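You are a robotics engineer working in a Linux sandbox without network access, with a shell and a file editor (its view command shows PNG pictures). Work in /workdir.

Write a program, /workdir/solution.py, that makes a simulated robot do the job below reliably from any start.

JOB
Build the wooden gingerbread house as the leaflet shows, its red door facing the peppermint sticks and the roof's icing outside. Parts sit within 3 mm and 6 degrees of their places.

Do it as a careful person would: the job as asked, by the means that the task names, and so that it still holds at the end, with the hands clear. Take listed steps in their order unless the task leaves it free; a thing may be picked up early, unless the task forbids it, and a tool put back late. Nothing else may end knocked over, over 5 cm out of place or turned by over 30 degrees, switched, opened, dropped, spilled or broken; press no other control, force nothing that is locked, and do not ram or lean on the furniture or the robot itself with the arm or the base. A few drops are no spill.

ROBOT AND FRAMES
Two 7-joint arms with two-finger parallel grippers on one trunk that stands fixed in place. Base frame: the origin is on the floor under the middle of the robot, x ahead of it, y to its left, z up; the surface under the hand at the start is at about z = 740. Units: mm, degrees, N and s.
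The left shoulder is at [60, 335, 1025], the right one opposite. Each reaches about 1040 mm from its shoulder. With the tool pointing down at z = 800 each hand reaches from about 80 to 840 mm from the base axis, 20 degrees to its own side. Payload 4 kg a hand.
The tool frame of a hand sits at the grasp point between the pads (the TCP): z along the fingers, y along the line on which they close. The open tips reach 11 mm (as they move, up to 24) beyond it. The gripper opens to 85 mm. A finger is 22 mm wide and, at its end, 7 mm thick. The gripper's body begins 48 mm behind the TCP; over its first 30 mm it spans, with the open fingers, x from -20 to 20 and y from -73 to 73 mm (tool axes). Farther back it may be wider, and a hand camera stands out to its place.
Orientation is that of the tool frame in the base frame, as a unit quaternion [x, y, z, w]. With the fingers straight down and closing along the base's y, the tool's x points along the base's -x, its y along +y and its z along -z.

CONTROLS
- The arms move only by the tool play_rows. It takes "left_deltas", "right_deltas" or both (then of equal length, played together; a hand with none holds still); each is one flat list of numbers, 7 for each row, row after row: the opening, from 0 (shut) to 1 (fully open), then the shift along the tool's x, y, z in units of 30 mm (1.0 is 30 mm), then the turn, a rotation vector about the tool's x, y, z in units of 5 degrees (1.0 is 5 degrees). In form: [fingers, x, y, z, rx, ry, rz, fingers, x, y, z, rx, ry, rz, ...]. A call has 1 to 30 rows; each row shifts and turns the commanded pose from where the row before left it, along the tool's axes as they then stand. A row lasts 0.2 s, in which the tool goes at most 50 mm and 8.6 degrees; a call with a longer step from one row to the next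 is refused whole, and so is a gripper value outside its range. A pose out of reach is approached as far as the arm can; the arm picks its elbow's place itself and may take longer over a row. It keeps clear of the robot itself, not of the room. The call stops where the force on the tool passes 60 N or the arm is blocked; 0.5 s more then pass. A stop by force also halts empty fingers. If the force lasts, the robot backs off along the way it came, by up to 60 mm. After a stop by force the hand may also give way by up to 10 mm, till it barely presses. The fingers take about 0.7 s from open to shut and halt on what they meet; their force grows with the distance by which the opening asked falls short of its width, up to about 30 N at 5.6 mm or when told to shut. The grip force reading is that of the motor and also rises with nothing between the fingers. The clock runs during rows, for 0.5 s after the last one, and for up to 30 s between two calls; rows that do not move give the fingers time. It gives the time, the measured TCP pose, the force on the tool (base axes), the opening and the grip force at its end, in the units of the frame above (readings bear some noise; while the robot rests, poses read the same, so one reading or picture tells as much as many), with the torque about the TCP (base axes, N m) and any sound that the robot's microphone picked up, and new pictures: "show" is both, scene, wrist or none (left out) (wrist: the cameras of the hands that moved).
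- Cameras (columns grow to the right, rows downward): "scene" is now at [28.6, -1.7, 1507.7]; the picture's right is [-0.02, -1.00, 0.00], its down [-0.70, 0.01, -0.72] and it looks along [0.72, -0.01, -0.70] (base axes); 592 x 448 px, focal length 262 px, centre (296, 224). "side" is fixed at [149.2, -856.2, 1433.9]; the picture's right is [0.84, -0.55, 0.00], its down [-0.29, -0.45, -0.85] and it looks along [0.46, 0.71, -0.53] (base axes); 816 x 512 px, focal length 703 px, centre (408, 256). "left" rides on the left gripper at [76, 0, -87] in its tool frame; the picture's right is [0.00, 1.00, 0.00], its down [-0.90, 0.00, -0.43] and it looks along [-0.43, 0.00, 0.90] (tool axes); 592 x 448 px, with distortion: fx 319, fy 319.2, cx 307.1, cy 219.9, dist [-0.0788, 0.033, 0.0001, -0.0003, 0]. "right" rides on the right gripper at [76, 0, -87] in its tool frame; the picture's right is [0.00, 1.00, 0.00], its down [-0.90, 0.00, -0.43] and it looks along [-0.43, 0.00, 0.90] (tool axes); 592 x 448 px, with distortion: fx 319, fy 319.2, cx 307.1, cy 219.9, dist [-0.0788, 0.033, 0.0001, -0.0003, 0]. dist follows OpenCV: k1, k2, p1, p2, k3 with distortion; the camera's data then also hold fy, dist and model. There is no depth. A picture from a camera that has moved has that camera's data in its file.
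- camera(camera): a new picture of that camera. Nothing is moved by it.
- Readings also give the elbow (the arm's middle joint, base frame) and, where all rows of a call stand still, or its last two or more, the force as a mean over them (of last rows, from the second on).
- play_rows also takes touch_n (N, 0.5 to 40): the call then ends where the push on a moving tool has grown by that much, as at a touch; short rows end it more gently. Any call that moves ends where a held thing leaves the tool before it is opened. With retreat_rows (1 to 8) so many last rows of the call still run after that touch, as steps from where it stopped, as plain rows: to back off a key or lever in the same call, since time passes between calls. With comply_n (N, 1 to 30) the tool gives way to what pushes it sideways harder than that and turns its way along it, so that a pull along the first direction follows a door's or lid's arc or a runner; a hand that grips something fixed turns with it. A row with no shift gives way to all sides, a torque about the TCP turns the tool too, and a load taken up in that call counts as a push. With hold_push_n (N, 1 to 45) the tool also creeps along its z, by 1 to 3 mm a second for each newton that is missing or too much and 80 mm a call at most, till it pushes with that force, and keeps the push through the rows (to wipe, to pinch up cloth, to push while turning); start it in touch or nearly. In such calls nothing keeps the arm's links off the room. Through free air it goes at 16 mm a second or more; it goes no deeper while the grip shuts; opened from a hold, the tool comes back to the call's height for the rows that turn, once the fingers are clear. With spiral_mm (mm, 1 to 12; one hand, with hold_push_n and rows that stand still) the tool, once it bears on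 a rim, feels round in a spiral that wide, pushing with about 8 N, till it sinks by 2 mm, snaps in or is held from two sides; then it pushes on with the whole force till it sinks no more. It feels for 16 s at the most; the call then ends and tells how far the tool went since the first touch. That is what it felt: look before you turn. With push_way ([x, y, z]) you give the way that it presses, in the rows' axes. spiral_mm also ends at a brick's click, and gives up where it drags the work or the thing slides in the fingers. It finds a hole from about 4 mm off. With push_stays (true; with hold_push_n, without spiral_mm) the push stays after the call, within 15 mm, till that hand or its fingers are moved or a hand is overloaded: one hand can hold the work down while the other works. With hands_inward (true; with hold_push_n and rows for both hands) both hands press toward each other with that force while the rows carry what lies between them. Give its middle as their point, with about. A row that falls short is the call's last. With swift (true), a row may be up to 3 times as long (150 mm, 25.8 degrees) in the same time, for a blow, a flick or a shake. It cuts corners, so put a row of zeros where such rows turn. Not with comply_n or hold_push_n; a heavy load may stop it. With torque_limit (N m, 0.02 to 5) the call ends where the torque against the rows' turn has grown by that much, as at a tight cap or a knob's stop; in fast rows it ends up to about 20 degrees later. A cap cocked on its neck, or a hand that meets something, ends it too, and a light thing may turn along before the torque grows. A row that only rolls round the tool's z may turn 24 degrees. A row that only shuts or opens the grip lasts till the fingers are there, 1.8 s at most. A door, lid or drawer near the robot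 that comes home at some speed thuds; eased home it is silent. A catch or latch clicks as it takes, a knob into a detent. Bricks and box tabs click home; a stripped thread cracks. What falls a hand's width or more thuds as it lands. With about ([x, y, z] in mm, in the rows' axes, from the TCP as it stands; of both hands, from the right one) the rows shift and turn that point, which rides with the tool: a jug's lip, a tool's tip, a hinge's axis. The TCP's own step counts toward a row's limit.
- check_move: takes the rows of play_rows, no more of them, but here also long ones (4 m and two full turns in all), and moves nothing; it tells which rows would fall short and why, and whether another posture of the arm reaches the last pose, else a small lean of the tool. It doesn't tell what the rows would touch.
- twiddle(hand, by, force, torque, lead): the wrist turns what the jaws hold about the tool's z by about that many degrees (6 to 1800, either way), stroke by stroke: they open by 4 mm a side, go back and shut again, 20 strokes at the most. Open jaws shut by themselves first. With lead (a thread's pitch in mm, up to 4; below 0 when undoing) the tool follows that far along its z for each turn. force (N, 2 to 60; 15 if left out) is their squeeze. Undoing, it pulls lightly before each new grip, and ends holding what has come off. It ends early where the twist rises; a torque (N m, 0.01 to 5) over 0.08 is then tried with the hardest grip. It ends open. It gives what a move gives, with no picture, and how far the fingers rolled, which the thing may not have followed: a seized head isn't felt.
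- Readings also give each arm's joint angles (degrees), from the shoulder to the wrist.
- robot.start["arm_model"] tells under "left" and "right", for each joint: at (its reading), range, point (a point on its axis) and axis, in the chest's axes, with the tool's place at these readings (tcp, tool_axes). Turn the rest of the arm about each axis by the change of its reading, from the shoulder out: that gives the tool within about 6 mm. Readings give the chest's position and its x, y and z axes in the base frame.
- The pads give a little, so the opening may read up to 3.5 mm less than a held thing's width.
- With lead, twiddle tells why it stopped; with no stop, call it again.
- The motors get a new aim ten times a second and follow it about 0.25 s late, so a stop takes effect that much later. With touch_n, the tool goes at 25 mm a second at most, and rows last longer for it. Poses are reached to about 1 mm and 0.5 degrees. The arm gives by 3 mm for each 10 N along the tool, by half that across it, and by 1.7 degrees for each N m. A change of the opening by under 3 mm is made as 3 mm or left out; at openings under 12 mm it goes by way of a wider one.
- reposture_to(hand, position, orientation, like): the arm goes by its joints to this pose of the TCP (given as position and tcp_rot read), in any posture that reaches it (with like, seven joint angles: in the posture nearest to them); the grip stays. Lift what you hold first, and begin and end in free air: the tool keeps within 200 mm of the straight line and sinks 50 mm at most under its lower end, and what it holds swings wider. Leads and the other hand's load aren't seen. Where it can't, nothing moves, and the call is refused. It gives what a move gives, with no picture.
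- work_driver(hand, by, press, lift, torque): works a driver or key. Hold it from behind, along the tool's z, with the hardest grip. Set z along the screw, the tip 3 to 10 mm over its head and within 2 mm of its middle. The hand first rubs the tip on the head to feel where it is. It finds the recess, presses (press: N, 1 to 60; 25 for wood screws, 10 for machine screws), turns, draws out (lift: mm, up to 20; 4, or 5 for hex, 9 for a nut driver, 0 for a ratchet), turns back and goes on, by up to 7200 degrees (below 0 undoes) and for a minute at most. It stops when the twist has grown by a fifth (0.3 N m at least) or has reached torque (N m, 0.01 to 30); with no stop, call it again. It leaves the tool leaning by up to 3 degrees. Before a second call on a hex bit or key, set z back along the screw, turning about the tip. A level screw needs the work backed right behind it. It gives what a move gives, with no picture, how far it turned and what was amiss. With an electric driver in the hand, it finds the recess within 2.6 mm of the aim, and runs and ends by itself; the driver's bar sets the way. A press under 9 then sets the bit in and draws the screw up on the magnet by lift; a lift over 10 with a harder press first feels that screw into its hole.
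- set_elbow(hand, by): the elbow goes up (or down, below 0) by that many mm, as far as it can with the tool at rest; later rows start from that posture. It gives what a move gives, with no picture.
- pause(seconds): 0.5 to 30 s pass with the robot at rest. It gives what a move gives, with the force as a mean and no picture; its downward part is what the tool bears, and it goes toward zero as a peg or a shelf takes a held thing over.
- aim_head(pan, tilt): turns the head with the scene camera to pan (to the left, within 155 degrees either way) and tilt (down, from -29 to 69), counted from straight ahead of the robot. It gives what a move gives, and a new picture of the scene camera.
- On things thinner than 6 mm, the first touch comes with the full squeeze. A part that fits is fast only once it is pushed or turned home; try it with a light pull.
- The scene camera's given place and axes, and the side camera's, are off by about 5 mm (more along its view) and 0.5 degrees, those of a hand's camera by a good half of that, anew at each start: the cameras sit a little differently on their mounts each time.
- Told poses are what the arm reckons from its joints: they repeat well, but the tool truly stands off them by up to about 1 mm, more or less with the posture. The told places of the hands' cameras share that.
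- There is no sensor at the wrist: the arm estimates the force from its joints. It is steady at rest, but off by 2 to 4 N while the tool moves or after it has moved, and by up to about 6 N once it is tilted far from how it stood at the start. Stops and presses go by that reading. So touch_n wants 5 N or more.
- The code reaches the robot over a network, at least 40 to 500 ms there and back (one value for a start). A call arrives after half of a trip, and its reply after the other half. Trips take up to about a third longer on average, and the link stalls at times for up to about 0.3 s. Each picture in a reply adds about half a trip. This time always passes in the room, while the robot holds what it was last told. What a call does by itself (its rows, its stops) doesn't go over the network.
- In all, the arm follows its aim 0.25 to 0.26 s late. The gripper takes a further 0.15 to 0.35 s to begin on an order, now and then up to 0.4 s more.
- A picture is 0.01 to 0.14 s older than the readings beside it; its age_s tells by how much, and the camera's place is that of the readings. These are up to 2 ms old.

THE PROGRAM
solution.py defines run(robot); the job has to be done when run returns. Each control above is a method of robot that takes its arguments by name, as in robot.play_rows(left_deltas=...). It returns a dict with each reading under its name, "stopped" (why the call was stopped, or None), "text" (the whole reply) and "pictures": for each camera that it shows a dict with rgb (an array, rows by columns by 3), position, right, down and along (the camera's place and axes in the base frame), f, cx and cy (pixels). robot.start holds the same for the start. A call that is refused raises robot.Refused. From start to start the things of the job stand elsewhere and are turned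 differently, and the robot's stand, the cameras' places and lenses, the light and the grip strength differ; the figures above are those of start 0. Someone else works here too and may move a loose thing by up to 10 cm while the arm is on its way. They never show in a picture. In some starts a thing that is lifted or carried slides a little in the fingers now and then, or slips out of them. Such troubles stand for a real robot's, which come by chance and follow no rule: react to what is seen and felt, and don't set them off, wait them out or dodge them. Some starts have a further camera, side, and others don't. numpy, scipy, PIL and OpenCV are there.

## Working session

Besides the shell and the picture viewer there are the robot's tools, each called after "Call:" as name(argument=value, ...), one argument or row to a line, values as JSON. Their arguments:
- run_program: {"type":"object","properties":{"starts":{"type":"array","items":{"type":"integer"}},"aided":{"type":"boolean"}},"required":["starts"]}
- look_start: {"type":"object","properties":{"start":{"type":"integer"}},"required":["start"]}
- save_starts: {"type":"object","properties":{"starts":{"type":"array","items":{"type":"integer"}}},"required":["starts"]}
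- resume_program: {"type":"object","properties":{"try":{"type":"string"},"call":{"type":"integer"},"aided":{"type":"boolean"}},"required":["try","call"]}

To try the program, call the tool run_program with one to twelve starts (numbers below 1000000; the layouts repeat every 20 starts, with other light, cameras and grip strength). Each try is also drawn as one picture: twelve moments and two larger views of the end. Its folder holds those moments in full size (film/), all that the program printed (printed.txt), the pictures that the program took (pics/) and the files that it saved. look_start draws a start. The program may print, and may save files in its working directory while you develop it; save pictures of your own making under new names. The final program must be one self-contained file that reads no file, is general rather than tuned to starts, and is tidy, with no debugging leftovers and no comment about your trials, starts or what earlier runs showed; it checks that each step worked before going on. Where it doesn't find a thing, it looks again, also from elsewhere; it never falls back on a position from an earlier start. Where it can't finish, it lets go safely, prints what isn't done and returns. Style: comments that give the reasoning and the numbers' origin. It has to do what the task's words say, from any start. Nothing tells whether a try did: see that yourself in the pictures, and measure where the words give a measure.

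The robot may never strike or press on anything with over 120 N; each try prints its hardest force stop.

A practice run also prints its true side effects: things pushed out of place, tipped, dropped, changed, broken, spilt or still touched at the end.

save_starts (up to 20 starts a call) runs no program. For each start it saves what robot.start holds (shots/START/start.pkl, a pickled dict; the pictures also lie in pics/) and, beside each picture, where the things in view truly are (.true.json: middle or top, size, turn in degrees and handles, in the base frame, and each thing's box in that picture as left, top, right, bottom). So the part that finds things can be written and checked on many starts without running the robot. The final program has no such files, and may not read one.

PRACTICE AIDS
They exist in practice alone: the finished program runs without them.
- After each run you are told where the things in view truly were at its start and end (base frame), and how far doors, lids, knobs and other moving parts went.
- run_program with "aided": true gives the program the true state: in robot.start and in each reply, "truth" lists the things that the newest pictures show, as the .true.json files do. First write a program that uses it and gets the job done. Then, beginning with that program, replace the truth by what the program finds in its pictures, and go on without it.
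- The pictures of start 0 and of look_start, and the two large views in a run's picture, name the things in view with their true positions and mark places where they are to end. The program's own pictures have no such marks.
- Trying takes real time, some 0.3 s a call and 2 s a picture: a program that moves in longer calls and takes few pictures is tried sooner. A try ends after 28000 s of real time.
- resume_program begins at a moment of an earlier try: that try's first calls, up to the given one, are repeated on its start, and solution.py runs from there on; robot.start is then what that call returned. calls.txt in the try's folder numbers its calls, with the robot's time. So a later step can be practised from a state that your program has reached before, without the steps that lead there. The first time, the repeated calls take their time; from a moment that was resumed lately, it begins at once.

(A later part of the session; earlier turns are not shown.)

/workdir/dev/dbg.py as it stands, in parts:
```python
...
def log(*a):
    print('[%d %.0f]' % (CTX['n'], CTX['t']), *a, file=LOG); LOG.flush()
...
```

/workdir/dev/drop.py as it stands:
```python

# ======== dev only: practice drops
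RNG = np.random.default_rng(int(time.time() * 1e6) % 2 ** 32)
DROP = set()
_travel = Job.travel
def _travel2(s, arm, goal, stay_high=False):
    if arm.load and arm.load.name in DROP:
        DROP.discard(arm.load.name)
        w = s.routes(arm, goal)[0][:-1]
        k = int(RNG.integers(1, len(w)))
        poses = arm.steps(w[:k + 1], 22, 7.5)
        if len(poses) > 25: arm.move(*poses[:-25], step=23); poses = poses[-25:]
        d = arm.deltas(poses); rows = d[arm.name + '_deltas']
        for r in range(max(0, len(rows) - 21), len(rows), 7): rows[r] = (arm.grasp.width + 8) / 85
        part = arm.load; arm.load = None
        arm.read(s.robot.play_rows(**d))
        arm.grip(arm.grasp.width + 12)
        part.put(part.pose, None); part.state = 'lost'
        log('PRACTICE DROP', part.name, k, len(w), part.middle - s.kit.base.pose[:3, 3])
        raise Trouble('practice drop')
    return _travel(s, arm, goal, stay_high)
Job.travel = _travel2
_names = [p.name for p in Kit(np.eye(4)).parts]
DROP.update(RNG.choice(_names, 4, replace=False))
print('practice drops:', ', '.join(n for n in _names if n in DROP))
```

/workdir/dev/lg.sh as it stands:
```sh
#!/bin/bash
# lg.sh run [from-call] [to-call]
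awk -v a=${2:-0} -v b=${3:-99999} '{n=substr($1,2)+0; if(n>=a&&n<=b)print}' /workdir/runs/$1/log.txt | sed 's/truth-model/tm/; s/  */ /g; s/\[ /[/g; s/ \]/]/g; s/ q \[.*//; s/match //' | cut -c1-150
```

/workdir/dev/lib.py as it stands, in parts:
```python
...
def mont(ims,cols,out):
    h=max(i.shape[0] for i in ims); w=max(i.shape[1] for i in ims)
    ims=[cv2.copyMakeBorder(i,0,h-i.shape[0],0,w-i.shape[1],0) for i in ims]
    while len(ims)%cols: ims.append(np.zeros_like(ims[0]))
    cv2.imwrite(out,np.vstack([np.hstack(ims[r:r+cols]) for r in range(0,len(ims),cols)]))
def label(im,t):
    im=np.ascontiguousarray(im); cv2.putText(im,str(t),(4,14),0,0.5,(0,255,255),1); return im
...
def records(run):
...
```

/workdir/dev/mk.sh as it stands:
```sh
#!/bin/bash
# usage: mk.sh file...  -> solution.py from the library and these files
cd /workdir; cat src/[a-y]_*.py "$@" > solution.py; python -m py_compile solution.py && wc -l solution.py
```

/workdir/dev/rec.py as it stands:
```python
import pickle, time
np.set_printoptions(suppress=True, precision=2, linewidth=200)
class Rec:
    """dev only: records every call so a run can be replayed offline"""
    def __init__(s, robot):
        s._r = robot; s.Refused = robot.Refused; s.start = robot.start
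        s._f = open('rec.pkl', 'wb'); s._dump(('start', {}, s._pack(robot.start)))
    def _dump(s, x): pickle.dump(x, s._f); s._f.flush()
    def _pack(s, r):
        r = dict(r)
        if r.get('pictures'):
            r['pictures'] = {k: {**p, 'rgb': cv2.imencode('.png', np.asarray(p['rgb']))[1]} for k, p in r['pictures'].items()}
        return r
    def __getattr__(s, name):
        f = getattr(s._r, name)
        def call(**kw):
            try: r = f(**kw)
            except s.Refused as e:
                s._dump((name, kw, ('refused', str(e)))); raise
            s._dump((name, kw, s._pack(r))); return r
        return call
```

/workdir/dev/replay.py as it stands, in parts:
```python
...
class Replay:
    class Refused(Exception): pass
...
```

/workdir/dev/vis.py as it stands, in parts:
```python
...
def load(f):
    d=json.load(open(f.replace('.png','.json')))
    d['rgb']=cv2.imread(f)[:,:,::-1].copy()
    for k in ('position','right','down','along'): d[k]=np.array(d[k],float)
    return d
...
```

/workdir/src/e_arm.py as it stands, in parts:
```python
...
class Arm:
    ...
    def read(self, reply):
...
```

```bash
cd /workdir && sed -n '636,646p' runs/027_start139/calls.txt | cut -c1-150; sed -n '1,4p' runs/027_start139/calls.txt | cut -c1-150; dev/lg.sh 027_start128 205 252 | cut -c1-130 | tail -24; sed -n '238,250p' runs/027_start128/calls.txt | cut -c1-120
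```

```text
636 1002.0 s check_move
637 1008.7 s play_rows
638 1010.2 s play_rows
639 1010.3 s check_move
640 1015.2 s play_rows
641 1016.4 s pause
642 1016.5 s camera
643 1017.8 s pause
644 1017.9 s camera
645 1023.1 s play_rows
646 1026.1 s set_elbow
1 1.3 s check_move
2 5.6 s play_rows
3 9.2 s reposture_to
4 9.4 s check_move
[242 400] loose_grasps right right wall
[242 400] poke right right wall
[242 400] -> poke False
[242 400] poke right right wall
[242 400] -> poke False
[242 400] poke right right wall
[242 400] -> poke False
[242 400] poke right right wall
[242 400] -> poke False
[242 400] poke right right wall
[242 400] -> poke False
[242 400] poke right right wall
[242 400] -> poke False
[242 400] poke right right wall
[244 410] move right at [480.2 -55.39 862.71] err [-1.1 0.31 -0.87] 0.28 w 0.0
[245 412] move right at [480.6 -56.29 813.31] err [-0.7 -0.59 -0.27] 0.53 w 0.0
[246 414] move right 5 TOUCH at [481.4 -55.19 803.71] err [0.13 0.47 4.13] 0.28 w 0.0
[248 422] move right 25 at [481.5 -145.19 801.01] err [-0.04 -0.01 -0.19] 0.26 w 0.0
[249 424] move right at [481.1 -145.39 863.51] err [-0.33 0.13 0.5] 0.00 w 0.0
[249 424] -> poke True
[249 424] TROUBLE in drag the right wall had to be moved clear
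[249 424] TROUBLE in fetch the right wall had to be moved clear
[249 424] inspect
[251 427] move right at [365.1 0.31 940.31] err [0.43 0.02 -0.15] 0.22 w 85.2
238 395.0 s play_rows
239 396.3 s pause
240 396.5 s camera
241 396.9 s check_move
242 400.4 s play_rows
243 404.4 s check_move
244 409.8 s play_rows
245 411.6 s play_rows
246 413.9 s play_rows
247 420.6 s play_rows
248 421.8 s play_rows
249 424.2 s play_rows
250 424.4 s check_move
```

```bash
cd /workdir && cat > dev/hyb.py <<'EOF'

# ======== dev only: replays a recorded try up to a call, then goes on live
import re
class Hybrid:
    def __init__(s, robot, run, upto):
        s._r, s.Refused, s.k, s.upto, s.R = robot, robot.Refused, 0, upto, []
        with open('/workdir/runs/%s/rec.pkl' % run, 'rb') as f:
            while len(s.R) <= upto:
                n, kw, r = pickle.load(f)
                if isinstance(r, dict) and r.get('pictures'):
                    for p in r['pictures'].values(): p['rgb'] = cv2.imdecode(p['rgb'], -1)
                s.R.append((n, kw, r))
        s.start = s.R[0][2]
    def __getattr__(s, name):
        def call(**kw):
            if s.k >= s.upto: return getattr(s._r, name)(**kw)
            s.k += 1; n, _, r = s.R[s.k]
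            assert n == name, ('MISMATCH', s.k, n, name)
            if isinstance(r, tuple): raise s.Refused(r[1])
            return r
        return call
_run3 = run
def run(robot):
    t = robot.start['time_s']
    name, upto = next((n, u) for n, u, when in HYB if abs(when - t) < 1)
    drops = re.findall(r'\[(\d+) \d+\] PRACTICE DROP (\D+) (\d+) ', open('/workdir/runs/%s/log.txt' % name).read())
    drops = [(n, int(k)) for c, n, k in drops if int(c) <= upto]
    if 'DROP' in globals():
        DROP.clear(); DROP.update(n for n, k in drops)
        class Ks:
            def integers(s, a, b): return drops.pop(0)[1]
        globals()['RNG'] = Ks()
    _run3(Hybrid(robot, name, upto))
HYB = [('027_start139', 644, 1017.9), ('027_start128', 242, 400.4)]
EOF
dev/mk.sh dev/rec.py dev/dbg.py dev/drop.py dev/hyb.py; awk 'length>120' src/*.py
```

```text
2258 solution.py
```

Call:
resume_program(
  try="027_start128",
  call=242,
  aided=true,
)

```text
start 128: the program ran to its end; ended at 4116 s after 2210 calls; force stops 0; side effects: none; picture: runs/029_start128/film.png
truly, at the start (base frame, mm): door gable middle [512.0, 250.0, 825.0], turned -90.0 degrees; window gable middle [564.0, 250.0, 825.0], turned -90.0 degrees; side wall panel middle [464.0, 250.0, 799.0], turned -90.0 degrees; side wall panel middle [414.0, 250.0, 799.0], turned -90.0 degrees; roof panel middle [567.0, -250.0, 801.0], turned -90.0 degrees; roof panel middle [517.0, -250.0, 801.0], turned -90.0 degrees; chimney middle [454.0, -250.0, 792.0], turned -90.0 degrees; fir tree middle [359.0, 290.0, 802.0], turned -90.0 degrees; fir tree middle [359.0, 210.0, 802.0], turned -90.0 degrees; peppermint stick middle [414.0, -195.0, 790.0], turned -90.0 degrees; peppermint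 stick middle [414.0, -305.0, 790.0], turned -90.0 degrees; red gumdrop middle [359.0, -305.0, 777.0], turned -90.0 degrees; yellow gumdrop middle [359.0, -195.0, 777.0], turned -90.0 degrees; green gumdrop middle [359.0, -250.0, 777.0], turned -90.0 degrees; slotted block middle [459.0, -250.0, 763.0], turned -90.0 degrees; slotted block middle [459.0, 250.0, 763.0], turned -90.0 degrees
truly, at the end (base frame, mm): door gable middle [431.0, 0.0, 827.0], turned -90.0 degrees; window gable middle [526.0, 1.0, 827.0], turned -90.0 degrees; side wall panel middle [480.0, -49.0, 801.0], turned -180.0 degrees; side wall panel middle [480.0, 50.0, 801.0], turned -180.0 degrees; roof panel middle [480.0, 33.0, 865.0], turned -180.0 degrees; roof panel middle [480.0, -32.0, 865.0], turned 0.0 degrees; chimney middle [480.0, 0.0, 902.0], turned 90.0 degrees; fir tree middle [427.0, -97.0, 804.0], turned -90.0 degrees; fir tree middle [427.0, 99.0, 804.0], turned -89.0 degrees; peppermint stick middle [402.0, 32.0, 792.0], turned 0.0 degrees; peppermint stick middle [402.0, -31.0, 792.0], turned 0.0 degrees; red gumdrop middle [374.0, 80.0, 779.0], turned -30.0 degrees; yellow gumdrop middle [369.0, 0.0, 779.0], turned 0.0 degrees; green gumdrop middle [373.0, -79.0, 779.0], turned 15.0 degrees; slotted block middle [459.0, -250.0, 763.0], turned -90.0 degrees; slotted block middle [459.0, 250.0, 763.0], turned -90.0 degrees
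practice drops: window gable, left wall, left stick, yellow gumdrop
practice drop; trying again
practice drop; trying again
the right wall had to be moved clear; trying again
the right wall had to be moved clear; trying again
the right wall had to be moved clear; trying again
the right wall had to be moved clear; trying again
the right wall had to be moved clear; trying again
the right wall had to be moved clear; trying again
the left elbow would meet the wall; trying again
the left elbow would meet the wall; trying again
the left elbow would meet the wall; trying again
the chimney does not go into its hole; trying again
the chimney does not go into its hole; trying again
the chimney does not go into its hole; trying again
the chimney does not go into its hole; trying again
the right roof panel no longer lies where it did; trying again
the right roof panel does not sit in its place; trying again
the left elbow would meet the wall; trying again
the left elbow would meet the wall; trying again
the left elbow would meet the wall; trying again
The house is built.
time 4116 calls 2452
```

Call:
resume_program(
  try="027_start139",
  call=644,
  aided=true,
)

```text
start 139: the program ran to its end; ended at 1843 s after 481 calls; force stops 0; side effects: none; picture: runs/030_start139/film.png
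truly, at the start (base frame, mm): door gable middle [462.0, 150.0, 825.0], turned -90.0 degrees; window gable middle [514.0, 150.0, 825.0], turned -90.0 degrees; side wall panel middle [414.0, 150.0, 799.0], turned -90.0 degrees; side wall panel middle [364.0, 150.0, 799.0], turned -90.0 degrees; roof panel middle [517.0, -350.0, 801.0], turned -90.0 degrees; roof panel middle [467.0, -350.0, 801.0], turned -90.0 degrees; chimney middle [404.0, -350.0, 792.0], turned -90.0 degrees; fir tree middle [309.0, 190.0, 802.0], turned -90.0 degrees; fir tree middle [309.0, 110.0, 802.0], turned -90.0 degrees; peppermint stick middle [364.0, -295.0, 790.0], turned -90.0 degrees; peppermint stick middle [364.0, -405.0, 790.0], turned -90.0 degrees; red gumdrop middle [309.0, -405.0, 777.0], turned -90.0 degrees; yellow gumdrop middle [309.0, -295.0, 777.0], turned -90.0 degrees; green gumdrop middle [309.0, -350.0, 777.0], turned -90.0 degrees; snow base middle [399.0, -100.0, 764.0], turned -90.0 degrees; slotted block middle [409.0, 150.0, 763.0], turned -90.0 degrees
truly, at the end (base frame, mm): door gable middle [382.0, -100.0, 827.0], turned -90.0 degrees; window gable middle [474.0, -100.0, 827.0], turned -90.0 degrees; side wall panel middle [429.0, -150.0, 801.0], turned -180.0 degrees; side wall panel middle [429.0, -50.0, 801.0], turned -180.0 degrees; roof panel middle [430.0, -67.0, 865.0], turned 180.0 degrees; roof panel middle [429.0, -133.0, 865.0], turned 0.0 degrees; chimney middle [429.0, -100.0, 902.0], turned -90.0 degrees; fir tree middle [377.0, -198.0, 804.0], turned -90.0 degrees; fir tree middle [377.0, -2.0, 804.0], turned -90.0 degrees; peppermint stick middle [352.0, -68.0, 792.0], turned -1.0 degrees; peppermint stick middle [352.0, -132.0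, 792.0], turned 18.0 degrees; red gumdrop middle [323.0, -20.0, 779.0], turned -103.0 degrees; yellow gumdrop middle [319.0, -100.0, 779.0], turned 17.0 degrees; green gumdrop middle [323.0, -180.0, 779.0], turned 15.0 degrees; slotted block middle [410.0, 159.0, 763.0], turned -92.0 degrees; slotted block middle [409.0, -351.0, 763.0], turned -90.0 degrees
practice drops: right wall, right roof panel, left roof panel, chimney
practice drop; trying again
practice drop; trying again
practice drop; trying again
practice drop; trying again
the yellow gumdrop does not go into its hole; trying again
the yellow gumdrop is not seen in the fingers; trying again
the yellow gumdrop has moved in the fingers; trying again
the right hand fell short of its aim; trying again
the left elbow would meet the wall; trying again
the fingers did not get hold of the yellow gumdrop; trying again
the fingers did not get hold of the yellow gumdrop; trying again
the left elbow would meet the wall; trying again
The house is built.
time 1843 calls 1125
```

View /workdir/runs/029_start128/film.png

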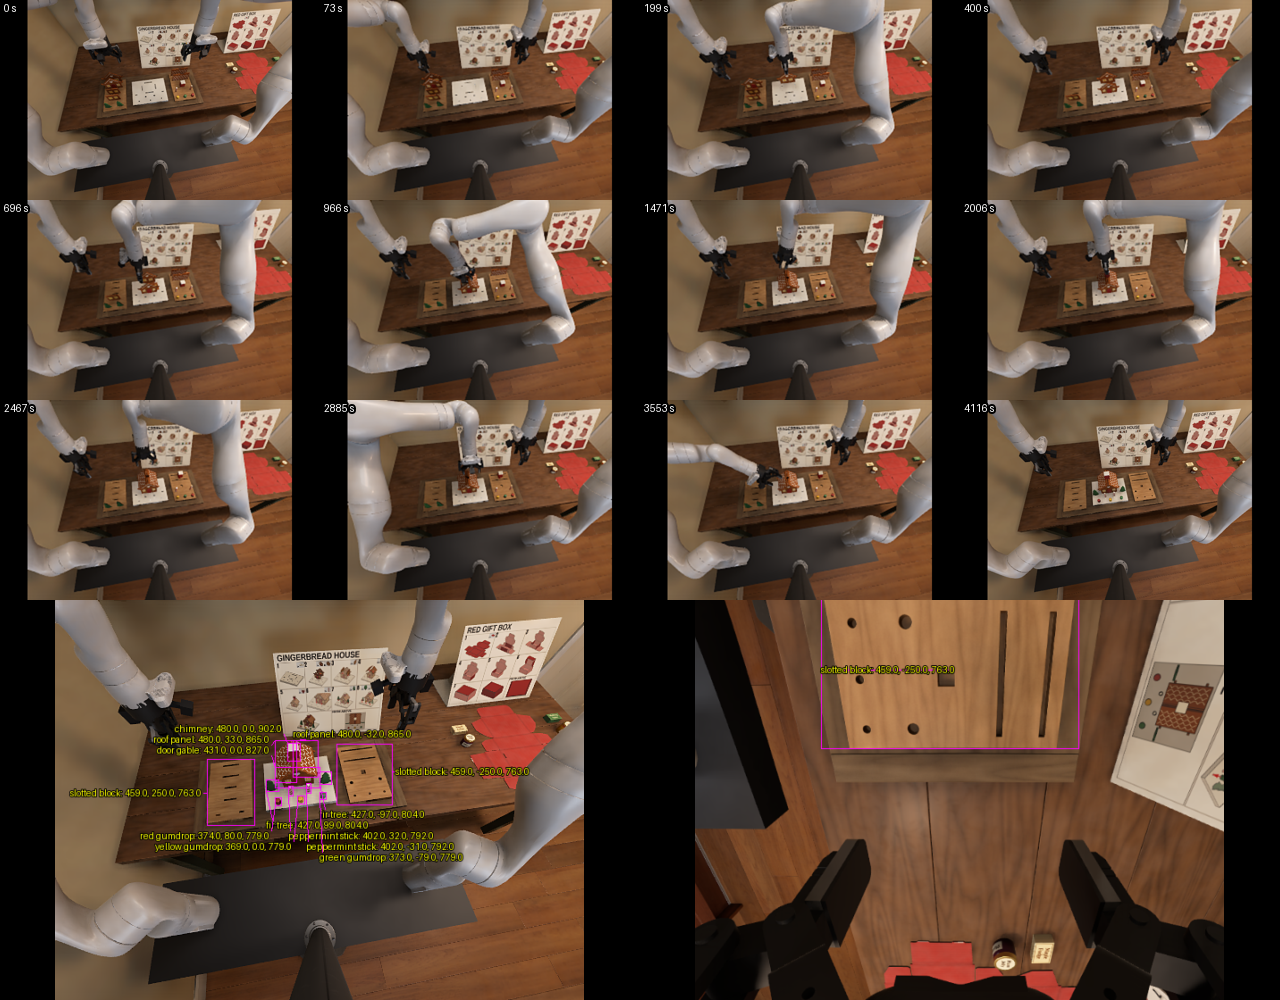

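```bash
cd /workdir && grep -n "TROUBLE\|SOUND\|set_down\|straighten\|\] fetch\|\] insert\|lay_roof\|inspect" runs/029_start128/log.txt | sed 's/^[0-9]*://' | cut -c1-110 | awk '{n=substr($1,2)+0; if(n>420)print}' | head -90
```

```text
[428 784] fetch right wall
[463 840] insert left right wall
[477 860] inspect
[489 877]   -> inspect True
[498 892] insert left left wall
[512 915] inspect
[524 931]   -> inspect True
[535 949] lay_roof right right roof panel
[559 984] lay_roof right left roof panel
[574 1010] inspect
[594 1040]   -> inspect False
[594 1040] inspect
[606 1059]   -> inspect True
[606 1059] straighten window gable
[613 1071] inspect
[633 1100]   -> inspect False
[633 1100] inspect
[657 1136]   -> inspect False
[657 1136] inspect
[681 1174]   -> inspect False
[681 1174] inspect
[693 1197]   -> inspect True
[693 1197] straighten door gable
[713 1234] fetch right roof panel
[749 1295] lay_roof left right roof panel
[764 1317] inspect
[784 1346]   -> inspect True
[784 1346] fetch left roof panel
[803 1378] TROUBLE in hand_over the left elbow would meet the wall
[818 1401] TROUBLE in hand_over the left elbow would meet the wall
[848 1444] TROUBLE in hand_over the left elbow would meet the wall
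[851 1450] lay_roof right left roof panel
[866 1470] inspect
[886 1500]   -> inspect True
[895 1518] insert right chimney
[1045 1809] TROUBLE in insert the chimney does not go into its hole
[1100 1892] insert right chimney
[1166 2016] TROUBLE in insert the chimney does not go into its hole
[1224 2107] insert right chimney
[1290 2230] TROUBLE in insert the chimney does not go into its hole
[1345 2314] insert right chimney
[1411 2435] TROUBLE in insert the chimney does not go into its hole
[1411 2435] set_down right
[1417 2446] inspect
[1437 2477]   -> inspect False
[1437 2477] inspect
[1461 2514]   -> inspect False
[1461 2514] inspect
[1485 2552]   -> inspect False
[1485 2552] inspect
[1497 2576]   -> inspect True
[1497 2576] straighten window gable
[1505 2594] fetch right roof panel
[1510 2608] TROUBLE in fetch the right roof panel no longer lies where it did
[1510 2608] inspect
[1530 2637]   -> inspect False
[1530 2637] inspect
[1542 2657]   -> inspect True
[1542 2657] straighten door gable
[1566 2700] fetch right roof panel
[1601 2764] lay_roof left right roof panel
[1628 2806] inspect
[1648 2842]   -> inspect False
[1648 2842] inspect
[1672 2878]   -> inspect False
[1672 2878] inspect
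[1684 2901]   -> inspect True
[1684 2901] straighten door gable
[1692 2918] fetch right roof panel
[1728 2978] lay_roof left right roof panel
[1755 3019] inspect
[1775 3055]   -> inspect False
[1775 3055] inspect
[1787 3076]   -> inspect True
[1787 3076] straighten window gable
[1796 3095] fetch right roof panel
[1831 3150] lay_roof left right roof panel
[1846 3174] inspect
[1866 3204]   -> inspect False
[1866 3204] inspect
[1878 3224]   -> inspect True
[1878 3224] straighten door gable
[1885 3235] fetch left roof panel
[1919 3288] lay_roof right left roof panel
[1934 3311] inspect
[1954 3340]   -> inspect False
[1954 3340] inspect
[1978 3375]   -> inspect False
[1978 3375] inspect
[1990 3398]   -> inspect True
```

```bash
cd /workdir && dev/lg.sh 029_start128 512 606 | grep "fit .*\(gable\|roof\)\|best\|inspect\|lay_roof" | cut -c1-130 | head -40; echo ...; dev/lg.sh 029_start128 866 905 | grep "fit .*\(gable\|roof\|chim\)\|best\|inspect\|lay_roof" | cut -c1-130 | head -24
```

```text
[512 915] inspect
[524 931] fit window gable 0.89 n 1296 [-0.59 -0.38 0.09 -0.05 0.13 0.11] tm [-0.14 -0.08 0.24] yaw -90.0 tilt 0
[524 931] fit door gable 0.86 n 950 [-0.5 0.18 0.11 -0.09 -0.33 0.1] tm [-0.73 -0.38 0.24] yaw -90.0 tilt 0
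[524 931] -> inspect True
[530 941] fit right roof panel 0.90 n 139 [-0.12 1.53 1.07 1.32 0.61 -0.16] tm [0.26 -1.6 -1.31] yaw -90.0 tilt 0
[535 949] lay_roof right right roof panel
[542 957] fit right roof panel 0.63 n 105 [-0.18 0.01 -2.03 0.14 -0.01 0.13] tm [-1.59 -1.63 -4.78] yaw -1.0 tilt 15
[542 957] fit right roof panel 0.64 n 105 [-0.16 0.02 -1.91 0.16 -0.04 0.12] tm [-1.59 -1.61 -4.67] yaw -1.0 tilt 15
[542 957] fit right roof panel 0.78 n 115 [-0.06 0.03 -0.68 0. 1.04 0.02] tm [-0.93 -0.27 0.8] yaw -1.0 tilt 15
[542 957] fit right roof panel 0.70 n 125 [0.03 0.01 -2.48 -0.04 2.44 0.04] tm [0.04 0.43 3.43] yaw -1.0 tilt 15
[542 957] fit right roof panel 0.57 n 123 [-0.01 -0.01 -2.9 -0.09 1.85 -0.] tm [-0.21 1.26 6.68] yaw -1.0 tilt 15
[542 957] fit right roof panel 0.52 n 115 [-0. -0.04 -2.9 -0.01 1.12 0.07] tm [-0.59 2.33 10.26] yaw -1.0 tilt 15
[550 970] fit right roof panel 0.92 n 558 [-0.87 0.86 0.36 -0.45 -0.26 -0.17] tm [-0.05 0.05 -0.19] yaw 0.0 tilt 50
[554 977] fit left roof panel 0.88 n 130 [-0.11 1.09 0.6 1.01 0.89 -0.28] tm [0.37 -1.49 -0.57] yaw -90.0 tilt 0
[559 984] lay_roof right left roof panel
[566 996] fit left roof panel 0.78 n 106 [-0.04 -0.02 -0.27 0.11 -0.32 0.07] tm [0.32 -0.43 0.21] yaw -180.0 tilt 15
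[566 996] fit left roof panel 0.80 n 107 [-0.05 -0.02 -0.23 0.1 -0.52 0.06] tm [0.42 -0.41 0.18] yaw -180.0 tilt 15
[566 996] fit left roof panel 0.81 n 106 [-0.08 -0. -4.11 0.12 -0.48 0.03] tm [0.46 -0.44 0.31] yaw -180.0 tilt 15
[566 996] fit left roof panel 0.69 n 100 [-0.17 -0.24 -1.34 -0.19 -1.43 0.21] tm [1.14 -2.21 6.44] yaw -180.0 tilt 15
[566 996] fit left roof panel 0.73 n 95 [-0.23 -0.28 -5.05 -0.19 -1.35 0.24] tm [1.26 -2.33 6.74] yaw -180.0 tilt 15
[566 996] fit left roof panel 0.49 n 114 [-0. -0.19 2.25 -0.04 -0.1 0.27] tm [0.23 -5.37 18.15] yaw -180.0 tilt 15
[574 1010] fit left roof panel 0.95 n 570 [0.26 -0.33 0.2 0.07 -0.26 0.09] tm [0.55 -0.06 -0.01] yaw 180.0 tilt 50
[574 1010] inspect
[586 1027] fit window gable 0.94 n 333 [2.88 -0.22 -0.44 0.03 2.47 0.02] tm [0.38 0.11 0.6] yaw -90.0 tilt 3
[594 1040] fit window gable 0.90 n 165 [3.01 0.01 -0.27 0.05 2.67 0.03] tm [0.25 -0.12 0.43] yaw -90.0 tilt 3
[594 1040] best window gable 0.90 n 166 at [526.75 0.11 826.58] tilt 3 tm [0.25 -0.11 0.42] yaw -90.0 tilt 3
[594 1040] best window gable 0.90 n 166 at [526.76 0.11 826.58] tilt 3 tm [0.24 -0.11 0.42] yaw -90.0 tilt 3
[594 1040] best window gable 0.90 n 169 at [526.76 0.12 826.6] tilt 3 tm [0.24 -0.12 0.4] yaw -90.0 tilt 3
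[594 1040] -> inspect False
[594 1040] inspect
[606 1059] fit door gable 0.88 n 418 [0.4 0.13 -0.08 0.08 -0.5 0.08] tm [-0.4 -0.28 0.26] yaw -90.0 tilt 0
[606 1059] fit right roof panel 0.86 n 921 [-0.48 -0.14 0.16 0.24 -0.24 -0.24] tm [0.29 -0.21 -0.35] yaw 0.0 tilt 50
[606 1059] fit left roof panel 0.93 n 1580 [-0.31 0.41 0.41 0.19 -0.18 0.11] tm [0.14 0.03 -0.39] yaw 180.0 tilt 50
[606 1059] -> inspect True
...
[866 1470] fit left roof panel 0.96 n 573 [0.03 -0.19 0.4 -0.25 -0.21 0.11] tm [0.22 -0.27 -0.02] yaw -180.0 tilt 50
[866 1470] inspect
[878 1488] fit window gable 0.95 n 353 [0.3 -0.16 -0.5 0.1 0.13 -0.18] tm [-0.23 -0.3 0.88] yaw -90.0 tilt 0
[878 1488] fit door gable 0.91 n 459 [-2.36 -0.15 -0.33 0.12 -2.18 -0.13] tm [-0.07 -0.11 0.71] yaw -90.0 tilt 2
[886 1500] fit door gable 0.89 n 485 [-2.39 -0.11 -0.1 0.08 -2.62 -0.11] tm [-0.04 -0.16 0.47] yaw -90.0 tilt 2
[886 1500] best door gable 0.89 n 487 at [430.01 0.16 826.54] tilt 3 tm [-0.01 -0.16 0.46] yaw -90.0 tilt 2
[886 1500] best door gable 0.89 n 494 at [429.98 0.16 826.49] tilt 2 tm [0.02 -0.16 0.51] yaw -90.0 tilt 2
[886 1500] best door gable 0.89 n 490 at [429.98 0.16 826.48] tilt 2 tm [0.02 -0.16 0.52] yaw -90.0 tilt 2
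[886 1500] fit right roof panel 0.86 n 901 [-0.37 0.5 -0.14 0.18 -0.14 0.11] tm [0.5 -0.18 0.11] yaw 0.0 tilt 50
[886 1500] fit left roof panel 0.94 n 1569 [-0.04 0.21 0.17 -0.2 -0.05 0.11] tm [-0.07 -0.11 0.16] yaw -180.0 tilt 50
[886 1500] -> inspect True
[890 1510] fit chimney 0.89 n 100 [-0.11 -0.28 -1.38 0.69 -0.05 0.06] tm [0. 0.19 2.45] yaw -90.0 tilt 0
[903 1528] fit chimney 0.33 n 130 [0.09 -0.07 3.06 0.09 -0.07 -0.03] tm [-0.09 -1.01 -4.73] yaw -90.0 tilt 2
[903 1528] fit chimney 0.35 n 130 [0.15 -0.07 2.25 0.13 -1.44 -0.02] tm [-0.07 -0.63 -5.54] yaw -90.0 tilt 2
[903 1528] fit chimney 0.65 n 131 [0.31 -0.05 4.39 0.14 -1.04 -0.07] tm [-0.08 -0.85 0.6] yaw -90.0 tilt 2
[903 1528] fit chimney 0.65 n 126 [0.4 -0.05 0.37 0.11 -1.05 -0.09] tm [-0.07 -0.86 0.57] yaw -90.0 tilt 2
[903 1528] fit chimney 0.65 n 127 [0.38 -0.06 -3.47 0.11 -1. -0.06] tm [-0.05 -0.8 0.73] yaw -90.0 tilt 2
[903 1528] fit chimney 0.47 n 112 [0. -0.15 -2.63 0.1 -2.73 0.] tm [0.05 0.69 5.55] yaw -90.0 tilt 2
```

```bash
cd /workdir && dev/lg.sh 029_start128 905 935 | cut -c1-120 | tail -24
```

```text
[912 1547] move right at [478.62 -1.08 996.9] err [-0.1 -0.8 0.1] 0.11 w 30.8
[913 1549] move right 8 at [478.62 0.32 971.3] err [-0.1 0.64 -0.53] 0.36 w 30.8
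[914 1551] move right 8 TOUCH at [478.92 -0.68 965.7] err [0.19 -0.36 37.39] 0.42 w 30.8
[915 1553] move right at [478.92 -0.38 996.5] err [0. 0.3 -0.2] 0.00 w 30.8
[916 1555] move right 8 at [478.82 -0.78 971.5] err [0.1 -0.46 -0.33] 0.26 w 30.8
[917 1557] move right 8 TOUCH at [479.32 0.12 965.8] err [0.59 0.44 37.49] 0.18 w 30.8
[918 1559] move right at [478.32 -0.38 997.] err [-1. -0.5 0.2] 0.11 w 30.8
[919 1561] move right 8 at [479.12 -0.38 971.5] err [0.4 -0.06 -0.33] 0.46 w 30.8
[920 1563] move right 8 TOUCH at [479.52 -0.38 965.6] err [0.79 -0.06 37.29] 0.31 w 30.8
[921 1565] move right at [478.32 -0.18 996.5] err [-1.2 0.2 -0.1] 0.16 w 30.8
[922 1567] move right 8 at [478.92 -1.08 971.6] err [0.2 -0.76 -0.23] 0.31 w 30.8
[923 1569] move right 8 TOUCH at [479.62 0.22 965.7] err [0.89 0.54 37.39] 0.41 w 30.8
[924 1571] move right at [478.72 -0.28 996.7] err [-0.9 -0.5 0.] 0.23 w 30.8
[925 1573] move right 8 at [478.92 -0.08 971.6] err [0.2 0.24 -0.23] 0.26 w 30.8
[926 1575] move right 8 TOUCH at [478.62 -0.58 965.7] err [-0.11 -0.26 37.39] 0.34 w 30.8
[927 1576] move right at [478.82 -0.58 996.6] err [0.2 0. -0.1] 0.00 w 30.8
[928 1579] move right 8 at [478.72 -0.08 971.3] err [-0. 0.24 -0.53] 0.36 w 30.8
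[929 1580] move right 8 TOUCH at [478.62 -0.98 965.8] err [-0.11 -0.66 37.49] 0.41 w 30.8
[930 1582] move right at [478.42 -0.68 996.7] err [-0.2 0.3 -0.1] 0.00 w 30.8
[931 1584] move right 8 at [478.92 -0.38 971.2] err [0.2 -0.06 -0.63] 0.57 w 30.8
[932 1586] move right 8 TOUCH at [479.42 -0.28 965.6] err [0.69 0.04 37.29] 0.39 w 30.8
[933 1588] move right at [478.82 -0.58 997.1] err [-0.6 -0.3 0.5] 0.11 w 30.8
[934 1590] move right 8 at [478.92 -0.58 971.] err [0.2 -0.26 -0.83] 0.38 w 30.8
[935 1592] move right 8 TOUCH at [479.32 0.02 965.8] err [0.59 0.34 37.49] 0.39 w 30.8
```

```bash
cd /workdir && cat > /tmp/t.py <<'EOF'
exec(open('/workdir/dev/lib.py').read())
R=records('029_start128')
ims=[]
for k in range(866,1500):
    n,kw,r=R[k]
    if n=='camera' and isinstance(r,dict):
        t=[(w['name'],w['centre'],w['yaw'],w['tilt']) for w in r['truth'] if any(s in w['name'] for s in ('roof','gable','chimney'))]
        if k in (866,886,903) or 1040<k<1110 or k>1400 and k<1440:
            print(k,'; '.join('%s %s %s %s'%(a[:4],np.array(b),c,d) for a,b,c,d in t))
        if k in (874,878,882,886,903): 
            p=list(r['pictures'].values())[0]; ims.append(label(cv2.resize(p['rgb'][100:380,150:470,::-1],None,fx=2,fy=2),k))
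mont(ims[1:],2,'v/a.png')
EOF
python /tmp/t.py | cut -c1-230 | head -16; grep -n "def roof" -A22 src/b_models.py | head -60; grep -n "def chimney" -A14 src/b_models.py
```

```text
866 door [430.   0. 827.] -90.0 2; wind [524.   0. 827.] -90.0 0; roof [479.  33. 865.] -180.0 50; roof [479. -33. 865.] 0.0 50; chim [ 454. -250.  792.] -90.0 0
886 door [430.   0. 827.] -90.0 2; wind [524.   0. 827.] -90.0 0; roof [479.  33. 865.] -180.0 50; roof [479. -33. 865.] 0.0 50; chim [ 454. -250.  792.] -90.0 0
903 door [430.   0. 827.] -90.0 2; wind [524.   0. 827.] -90.0 0; roof [479.  33. 865.] -180.0 50; roof [479. -33. 865.] 0.0 50; chim [479.   0. 943.] -90.0 2
1052 door [433.   0. 827.] -90.0 0; wind [530.   0. 827.] -90.0 6; roof [488.  33. 865.] 180.0 50; roof [490. -33. 865.] 0.0 50; chim [398. 129. 944.] -178.0 61
1054 door [433.   0. 827.] -90.0 0; wind [530.   0. 827.] -90.0 6; roof [488.  33. 865.] 180.0 50; roof [490. -33. 865.] 0.0 50; chim [398. 129. 944.] -178.0 61
1057 door [433.   0. 827.] -90.0 0; wind [530.   0. 827.] -90.0 6; roof [488.  33. 865.] 180.0 50; roof [490. -33. 865.] 0.0 50; chim [398. 129. 944.] -179.0 62
1066 door [433.   0. 827.] -90.0 0; wind [530.   0. 827.] -90.0 6; roof [488.  33. 865.] 180.0 50; roof [490. -33. 865.] 0.0 50; chim [398. 129. 943.] -179.0 62
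1068 door [433.   0. 827.] -90.0 0; wind [530.   0. 827.] -90.0 6; roof [488.  33. 865.] 180.0 50; roof [490. -33. 865.] 0.0 50; chim [398. 129. 943.] -179.0 62
1078 door [433.   0. 827.] -90.0 0; wind [530.   0. 827.] -90.0 6; roof [488.  33. 865.] 180.0 50; roof [490. -33. 865.] 0.0 50; chim [398. 131. 943.] -179.0 62
1080 door [433.   0. 827.] -90.0 0; wind [530.   0. 827.] -90.0 6; roof [488.  33. 865.] 180.0 50; roof [490. -33. 865.] 0.0 50; chim [398. 131. 943.] -179.0 62
1083 door [433.   0. 827.] -90.0 0; wind [530.   0. 827.] -90.0 6; roof [488.  33. 865.] 180.0 50; roof [490. -33. 865.] 0.0 50; chim [397. 131. 943.] -179.0 62
1092 door [433.   0. 827.] -90.0 0; wind [530.   0. 827.] -90.0 6; roof [488.  33. 865.] 180.0 50; roof [490. -33. 865.] 0.0 50; chim [398. 131. 943.] -180.0 62
1094 door [433.   0. 827.] -90.0 0; wind [530.   0. 827.] -90.0 6; roof [488.  33. 865.] 180.0 50; roof [490. -33. 865.] 0.0 50; chim [398. 131. 943.] -180.0 62
1104 door [433.   0. 827.] -90.0 0; wind [530.   0. 827.] -90.0 6; roof [488.  33. 865.] 180.0 50; roof [490. -33. 865.] 0.0 50; chim [479.  -2. 945.] -90.0 1
1108 door [433.   0. 827.] -90.0 0; wind [530.   0. 827.] -90.0 6; roof [488.  33. 865.] 180.0 50; roof [490. -33. 865.] 0.0 50; chim [478.  -1. 947.] -90.0 1
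1421 door [433.   1. 827.] -90.0 0; wind [530.   1. 827.] -90.0 6; roof [490.  33. 865.] 180.0 50; roof [490. -32. 865.] 0.0 50; chim [ 530. -250.  804.] 90.0 0
230:def roof():
231-    """A panel with a notch for the chimney, icing on its front and a batten on its back."""
232-    top = ROOF_LENGTH - TAB
233-    u = np.linspace(-3, 3, 61)
234-    icing = [('icing', stroke(np.c_[19.6 * u, 54.5 - 15.8 * row - 10.2 * abs(np.sin(np.pi * (u + row / 2)))], 2.7))
235-             for row in range(4)]
236-    batten = Solid('ginger', *(np.insert(rectangle(-y, y, 23.5, 31.5), 0, x, 1) for x, y in ((3, 41), (8, 38))))
237-    ridge = [box('ginger', (-3, 3), y, (top - 11, top)) for y in ((-62.3, -9.5), (9.5, 62.3))]
238-    return Shape([box('ginger', (-3, 3), (-62.3, 62.3), (-TAB, top - 11)), batten, *ridge], [Print(0, -3, *icing)])
239-
240-
241-def chimney():
242-    """Its underside is cut to straddle the ridge; the tenon goes into the panels' notches."""
243-    half = [(0, 17.5), (16, 4.5), (16, 47), (0, 47)]
244-    return Shape([prism('brick', half, -14.8, 14.8), prism('brick', mirrored(half), -14.8, 14.8),
245-                  box('brick', (-8, 8), (-7, 7), (-TAB, 17.5)),
246-                  box('icing', (-15.2, 15.2), (-16.2, 16.2), (47, 51.5))], spacing=1)
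247-
248-
249-def stick():
250-    return Shape([turned('icing', (5, -TAB), (6, 1 - TAB), (6, 46.5), (5, 47.5))],
251-                 [Stripes(radius=6, low=-10, high=44, period=14, width=6.3, start=11.7)], spacing=1)
252-
241:def chimney():
242-    """Its underside is cut to straddle the ridge; the tenon goes into the panels' notches."""
243-    half = [(0, 17.5), (16, 4.5), (16, 47), (0, 47)]
244-    return Shape([prism('brick', half, -14.8, 14.8), prism('brick', mirrored(half), -14.8, 14.8),
245-                  box('brick', (-8, 8), (-7, 7), (-TAB, 17.5)),
246-                  box('icing', (-15.2, 15.2), (-16.2, 16.2), (47, 51.5))], spacing=1)
247-
248-
249-def stick():
250-    return Shape([turned('icing', (5, -TAB), (6, 1 - TAB), (6, 46.5), (5, 47.5))],
251-                 [Stripes(radius=6, low=-10, high=44, period=14, width=6.3, start=11.7)], spacing=1)
252-
253-
254-def gumdrop(colour):
255-    return Shape([turned('oak', (3, -11.5), (4, -10.5), (4, 0)),
```

View /workdir/v/a.png

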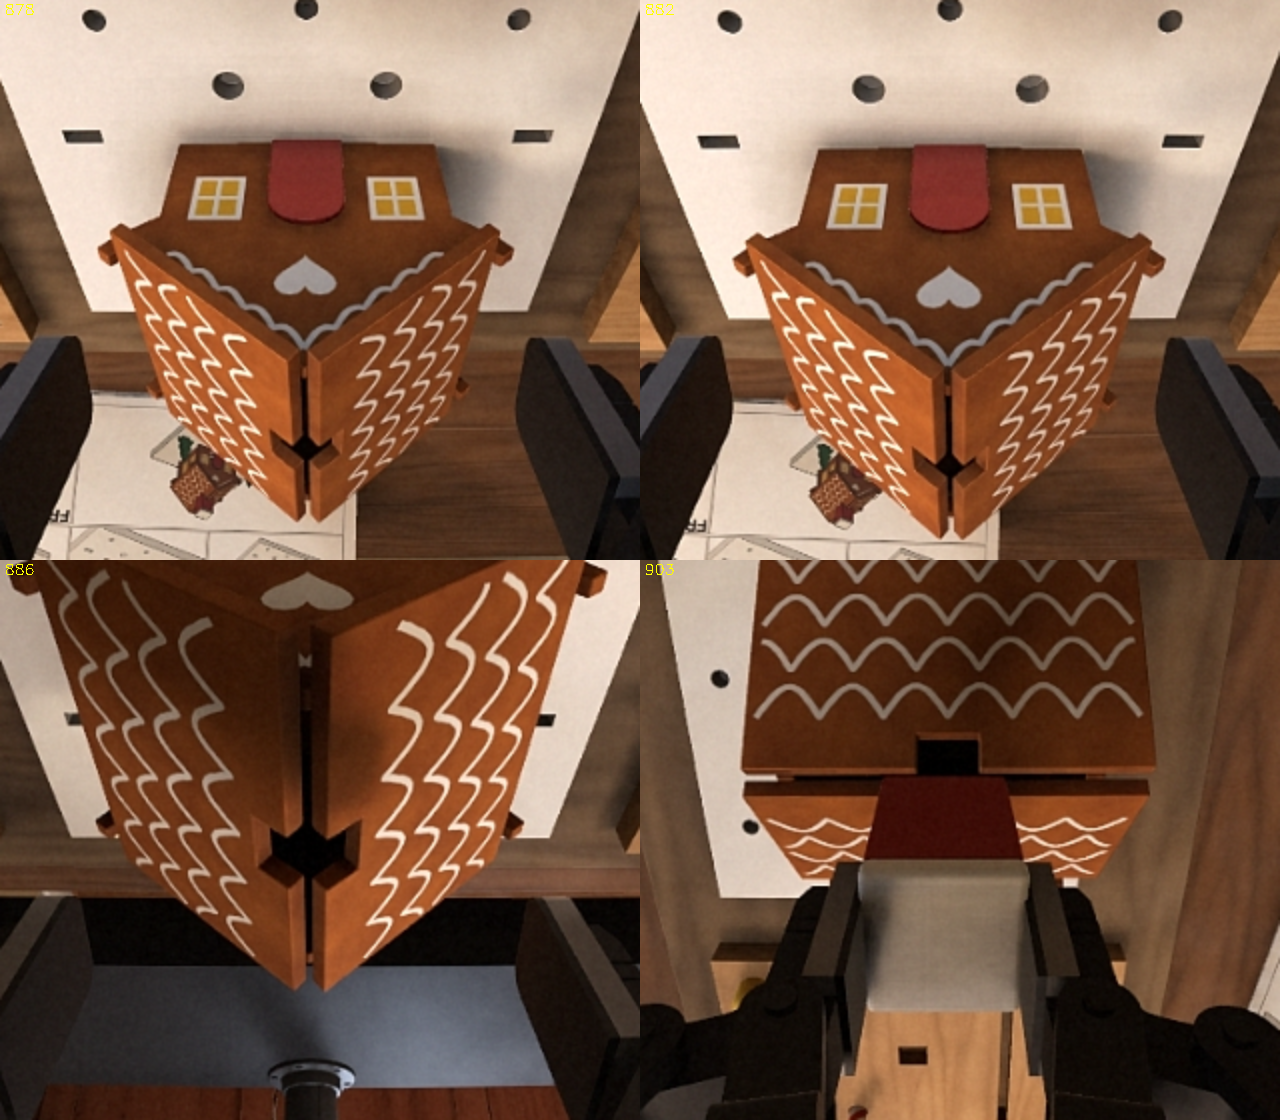

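```bash
cd /workdir && dev/lg.sh 029_start128 886 912 | grep -v "fit .*\(gable\|roof\)\|best" | cut -c1-125 | tail -26; cat > /tmp/t.py <<'EOF'
exec(open('/workdir/dev/lib.py').read())
R=records('029_start128')
for k in range(903,1046):
    n,kw,r=R[k]
    if n=='play_rows' and r.get('stopped'): print(k, r['right_position'], r['right_force'], end=' | ')
EOF
python /tmp/t.py | fold -w 220 | head -14
```

```text
[893 1516] move right 10 at [454.07 -250.07 821.33] err [-0.04 -0.16 0.16] 0.19 w 50.5
[894 1517] move right at [454.17 -250.17 821.73] err [0.1 -0.1 0.4] 0.32 w 30.5
[895 1518] move right at [454.47 -250.27 841.83] err [0.3 -0.1 0.1] 0.00 w 30.8
[895 1518] insert right chimney
[897 1523] move right at [478.47 1.43 979.83] err [-0.46 1.23 -1.45] 0.26 w 30.8
[899 1524] fit snow base 0.96 n 274 [-0.15 -0.04 0.26 0. -0. -0.04] tm [0.22 -0.27 -0.89] yaw -90.0 tilt 0
[900 1526] move right at [478.89 -0.59 981.61] err [0.12 -0.73 0.06] 0.25 w 30.8
[901 1527] move right at [479.09 0.51 981.41] err [0.32 0.37 -0.14] 0.25 w 30.8
[901 1527] look_at_load right
[903 1528] fit chimney 0.33 n 130 [0.09 -0.07 3.06 0.09 -0.07 -0.03] tm [-0.09 -1.01 -4.73] yaw -90.0 tilt 2
[903 1528] fit chimney 0.35 n 130 [0.15 -0.07 2.25 0.13 -1.44 -0.02] tm [-0.07 -0.63 -5.54] yaw -90.0 tilt 2
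[903 1528] fit chimney 0.65 n 131 [0.31 -0.05 4.39 0.14 -1.04 -0.07] tm [-0.08 -0.85 0.6] yaw -90.0 tilt 2
[903 1528] fit chimney 0.65 n 126 [0.4 -0.05 0.37 0.11 -1.05 -0.09] tm [-0.07 -0.86 0.57] yaw -90.0 tilt 2
[903 1528] fit chimney 0.65 n 127 [0.38 -0.06 -3.47 0.11 -1. -0.06] tm [-0.05 -0.8 0.73] yaw -90.0 tilt 2
[903 1528] fit chimney 0.47 n 112 [0. -0.15 -2.63 0.1 -2.73 0.] tm [0.05 0.69 5.55] yaw -90.0 tilt 2
[903 1528] fit snow base 0.96 n 274 [-0.09 0.09 -0.23 0. -0. -0.01] tm [0.31 -0.36 -0.66] yaw -90.0 tilt 0
[903 1528] -> look_at_load 8.518496635180327
[904 1530] move right 8 at [478.52 -0.28 971.4] err [-0.2 0.04 -0.43] 0.32 w 30.8
[905 1534] move right 8 TOUCH at [480.12 0.32 940.] err [1.39 0.64 11.69] 0.31 w 30.8
[906 1536] move right at [478.92 -0.78 971.4] err [-1.2 -1.1 0.4] 0.00 w 30.8
[907 1537] move right 8 at [483.22 -0.08 970.9] err [0.5 0.24 -0.93] 0.31 w 30.8
[908 1540] move right 8 TOUCH at [482.72 -0.08 940.1] err [-0.01 0.23 11.79] 0.48 w 30.8
[909 1542] move right at [482.72 -1.28 970.8] err [0. -1.2 -0.3] 0.69 w 30.8
[910 1544] move right 8 at [478.42 0.12 971.6] err [-0.3 0.44 -0.23] 0.47 w 30.8
[911 1545] move right 8 TOUCH at [478.72 -0.28 965.8] err [-0.01 0.04 37.49] 0.43 w 30.8
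[912 1547] move right at [478.62 -1.08 996.9] err [-0.1 -0.8 0.1] 0.11 w 30.8
905 [479.9, 0.2, 940.3] [1.4, 0.8, 1.6] | 908 [482.5, -0.2, 940.4] [0.7, 0.4, 0.7] | 911 [478.5, -0.4, 966.1] [1.4, 0.2, 1.2] | 914 [478.7, -0.8, 966.0] [1.2, -0.4, 0.8] | 917 [479.1, -0.0, 966.1] [0.6, -0.7, 2.4] | 920 
[479.3, -0.5, 965.9] [2.3, -0.3, 1.7] | 923 [479.4, 0.1, 966.0] [1.7, 0.2, 2.3] | 926 [478.4, -0.7, 966.0] [1.0, 0.4, 1.3] | 929 [478.4, -1.1, 966.1] [1.0, -0.3, 2.0] | 932 [479.2, -0.4, 965.9] [0.7, 0.0, 1.1] | 935 [479
.1, -0.1, 966.1] [0.3, -0.1, 1.2] | 938 [478.7, -0.9, 965.9] [1.3, 0.7, 1.6] | 941 [478.8, -0.6, 966.1] [1.8, -0.2, 1.0] | 944 [477.9, -0.7, 966.0] [1.0, -0.3, 1.7] | 947 [478.8, -0.9, 966.0] [2.0, -0.6, 2.1] | 950 [478.
0, -0.5, 966.0] [1.0, -0.7, 1.2] | 953 [478.2, -0.3, 966.1] [1.0, -0.6, 0.8] | 956 [479.7, -0.4, 966.2] [-0.3, 0.2, 1.6] | 959 [478.4, -0.9, 966.0] [1.0, 0.8, 1.4] | 962 [478.1, -1.1, 965.9] [-0.1, 0.7, 2.2] | 965 [478.0
, -0.4, 966.3] [-0.2, 0.0, 1.0] | 968 [478.6, -0.9, 966.0] [0.6, -0.8, 0.5] | 971 [478.2, -0.6, 965.8] [0.5, -0.3, 2.6] | 974 [478.8, -1.2, 966.0] [1.0, 0.2, 1.5] | 977 [478.0, 0.0, 965.9] [1.3, 0.0, 0.7] | 980 [478.6, -
0.5, 966.3] [0.8, -0.5, -0.4] | 983 [478.9, -1.6, 966.1] [1.4, 0.3, 1.0] | 986 [478.6, -0.0, 966.0] [1.3, -0.1, 1.5] | 989 [478.0, -0.2, 966.2] [0.1, -0.7, 0.3] | 992 [478.4, -0.5, 966.0] [1.5, 0.1, 1.1] | 995 [480.3, -0
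.4, 966.1] [1.6, -0.3, 1.5] | 998 [479.8, 0.9, 966.1] [0.9, -0.4, 2.8] | 1001 [477.6, 1.5, 966.1] [1.1, 0.6, 1.8] | 1004 [476.9, -0.9, 966.0] [1.4, -0.1, 1.8] | 1007 [477.6, -1.8, 966.0] [1.7, 0.8, 1.4] | 1010 [479.6, -1
.5, 965.9] [0.8, -1.3, 1.4] | 1013 [483.0, -0.0, 966.0] [0.6, 1.0, 1.8] | 1016 [481.8, 1.2, 966.0] [1.0, 0.6, 1.3] | 1019 [480.4, 2.8, 966.2] [0.8, 1.5, 2.3] | 1022 [478.0, 3.6, 966.0] [1.9, -0.2, 1.2] | 1025 [476.4, 2.5
, 966.1] [0.5, -0.1, 2.2] | 1028 [475.7, 0.1, 966.1] [0.8, 0.5, 2.2] | 1031 [477.1, -2.5, 966.0] [1.3, -0.4, 1.2] | 1034 [478.1, -3.2, 965.9] [0.2, -1.2, 2.4] | 1037 [480.4, -3.6, 966.1] [0.6, 0.5, 2.6] | 1040 [481.9, -2
.1, 965.9] [0.5, 0.0, 2.2] | 1043 [478.8, -1.0, 966.0] [1.2, -0.4, 2.1] | 
```

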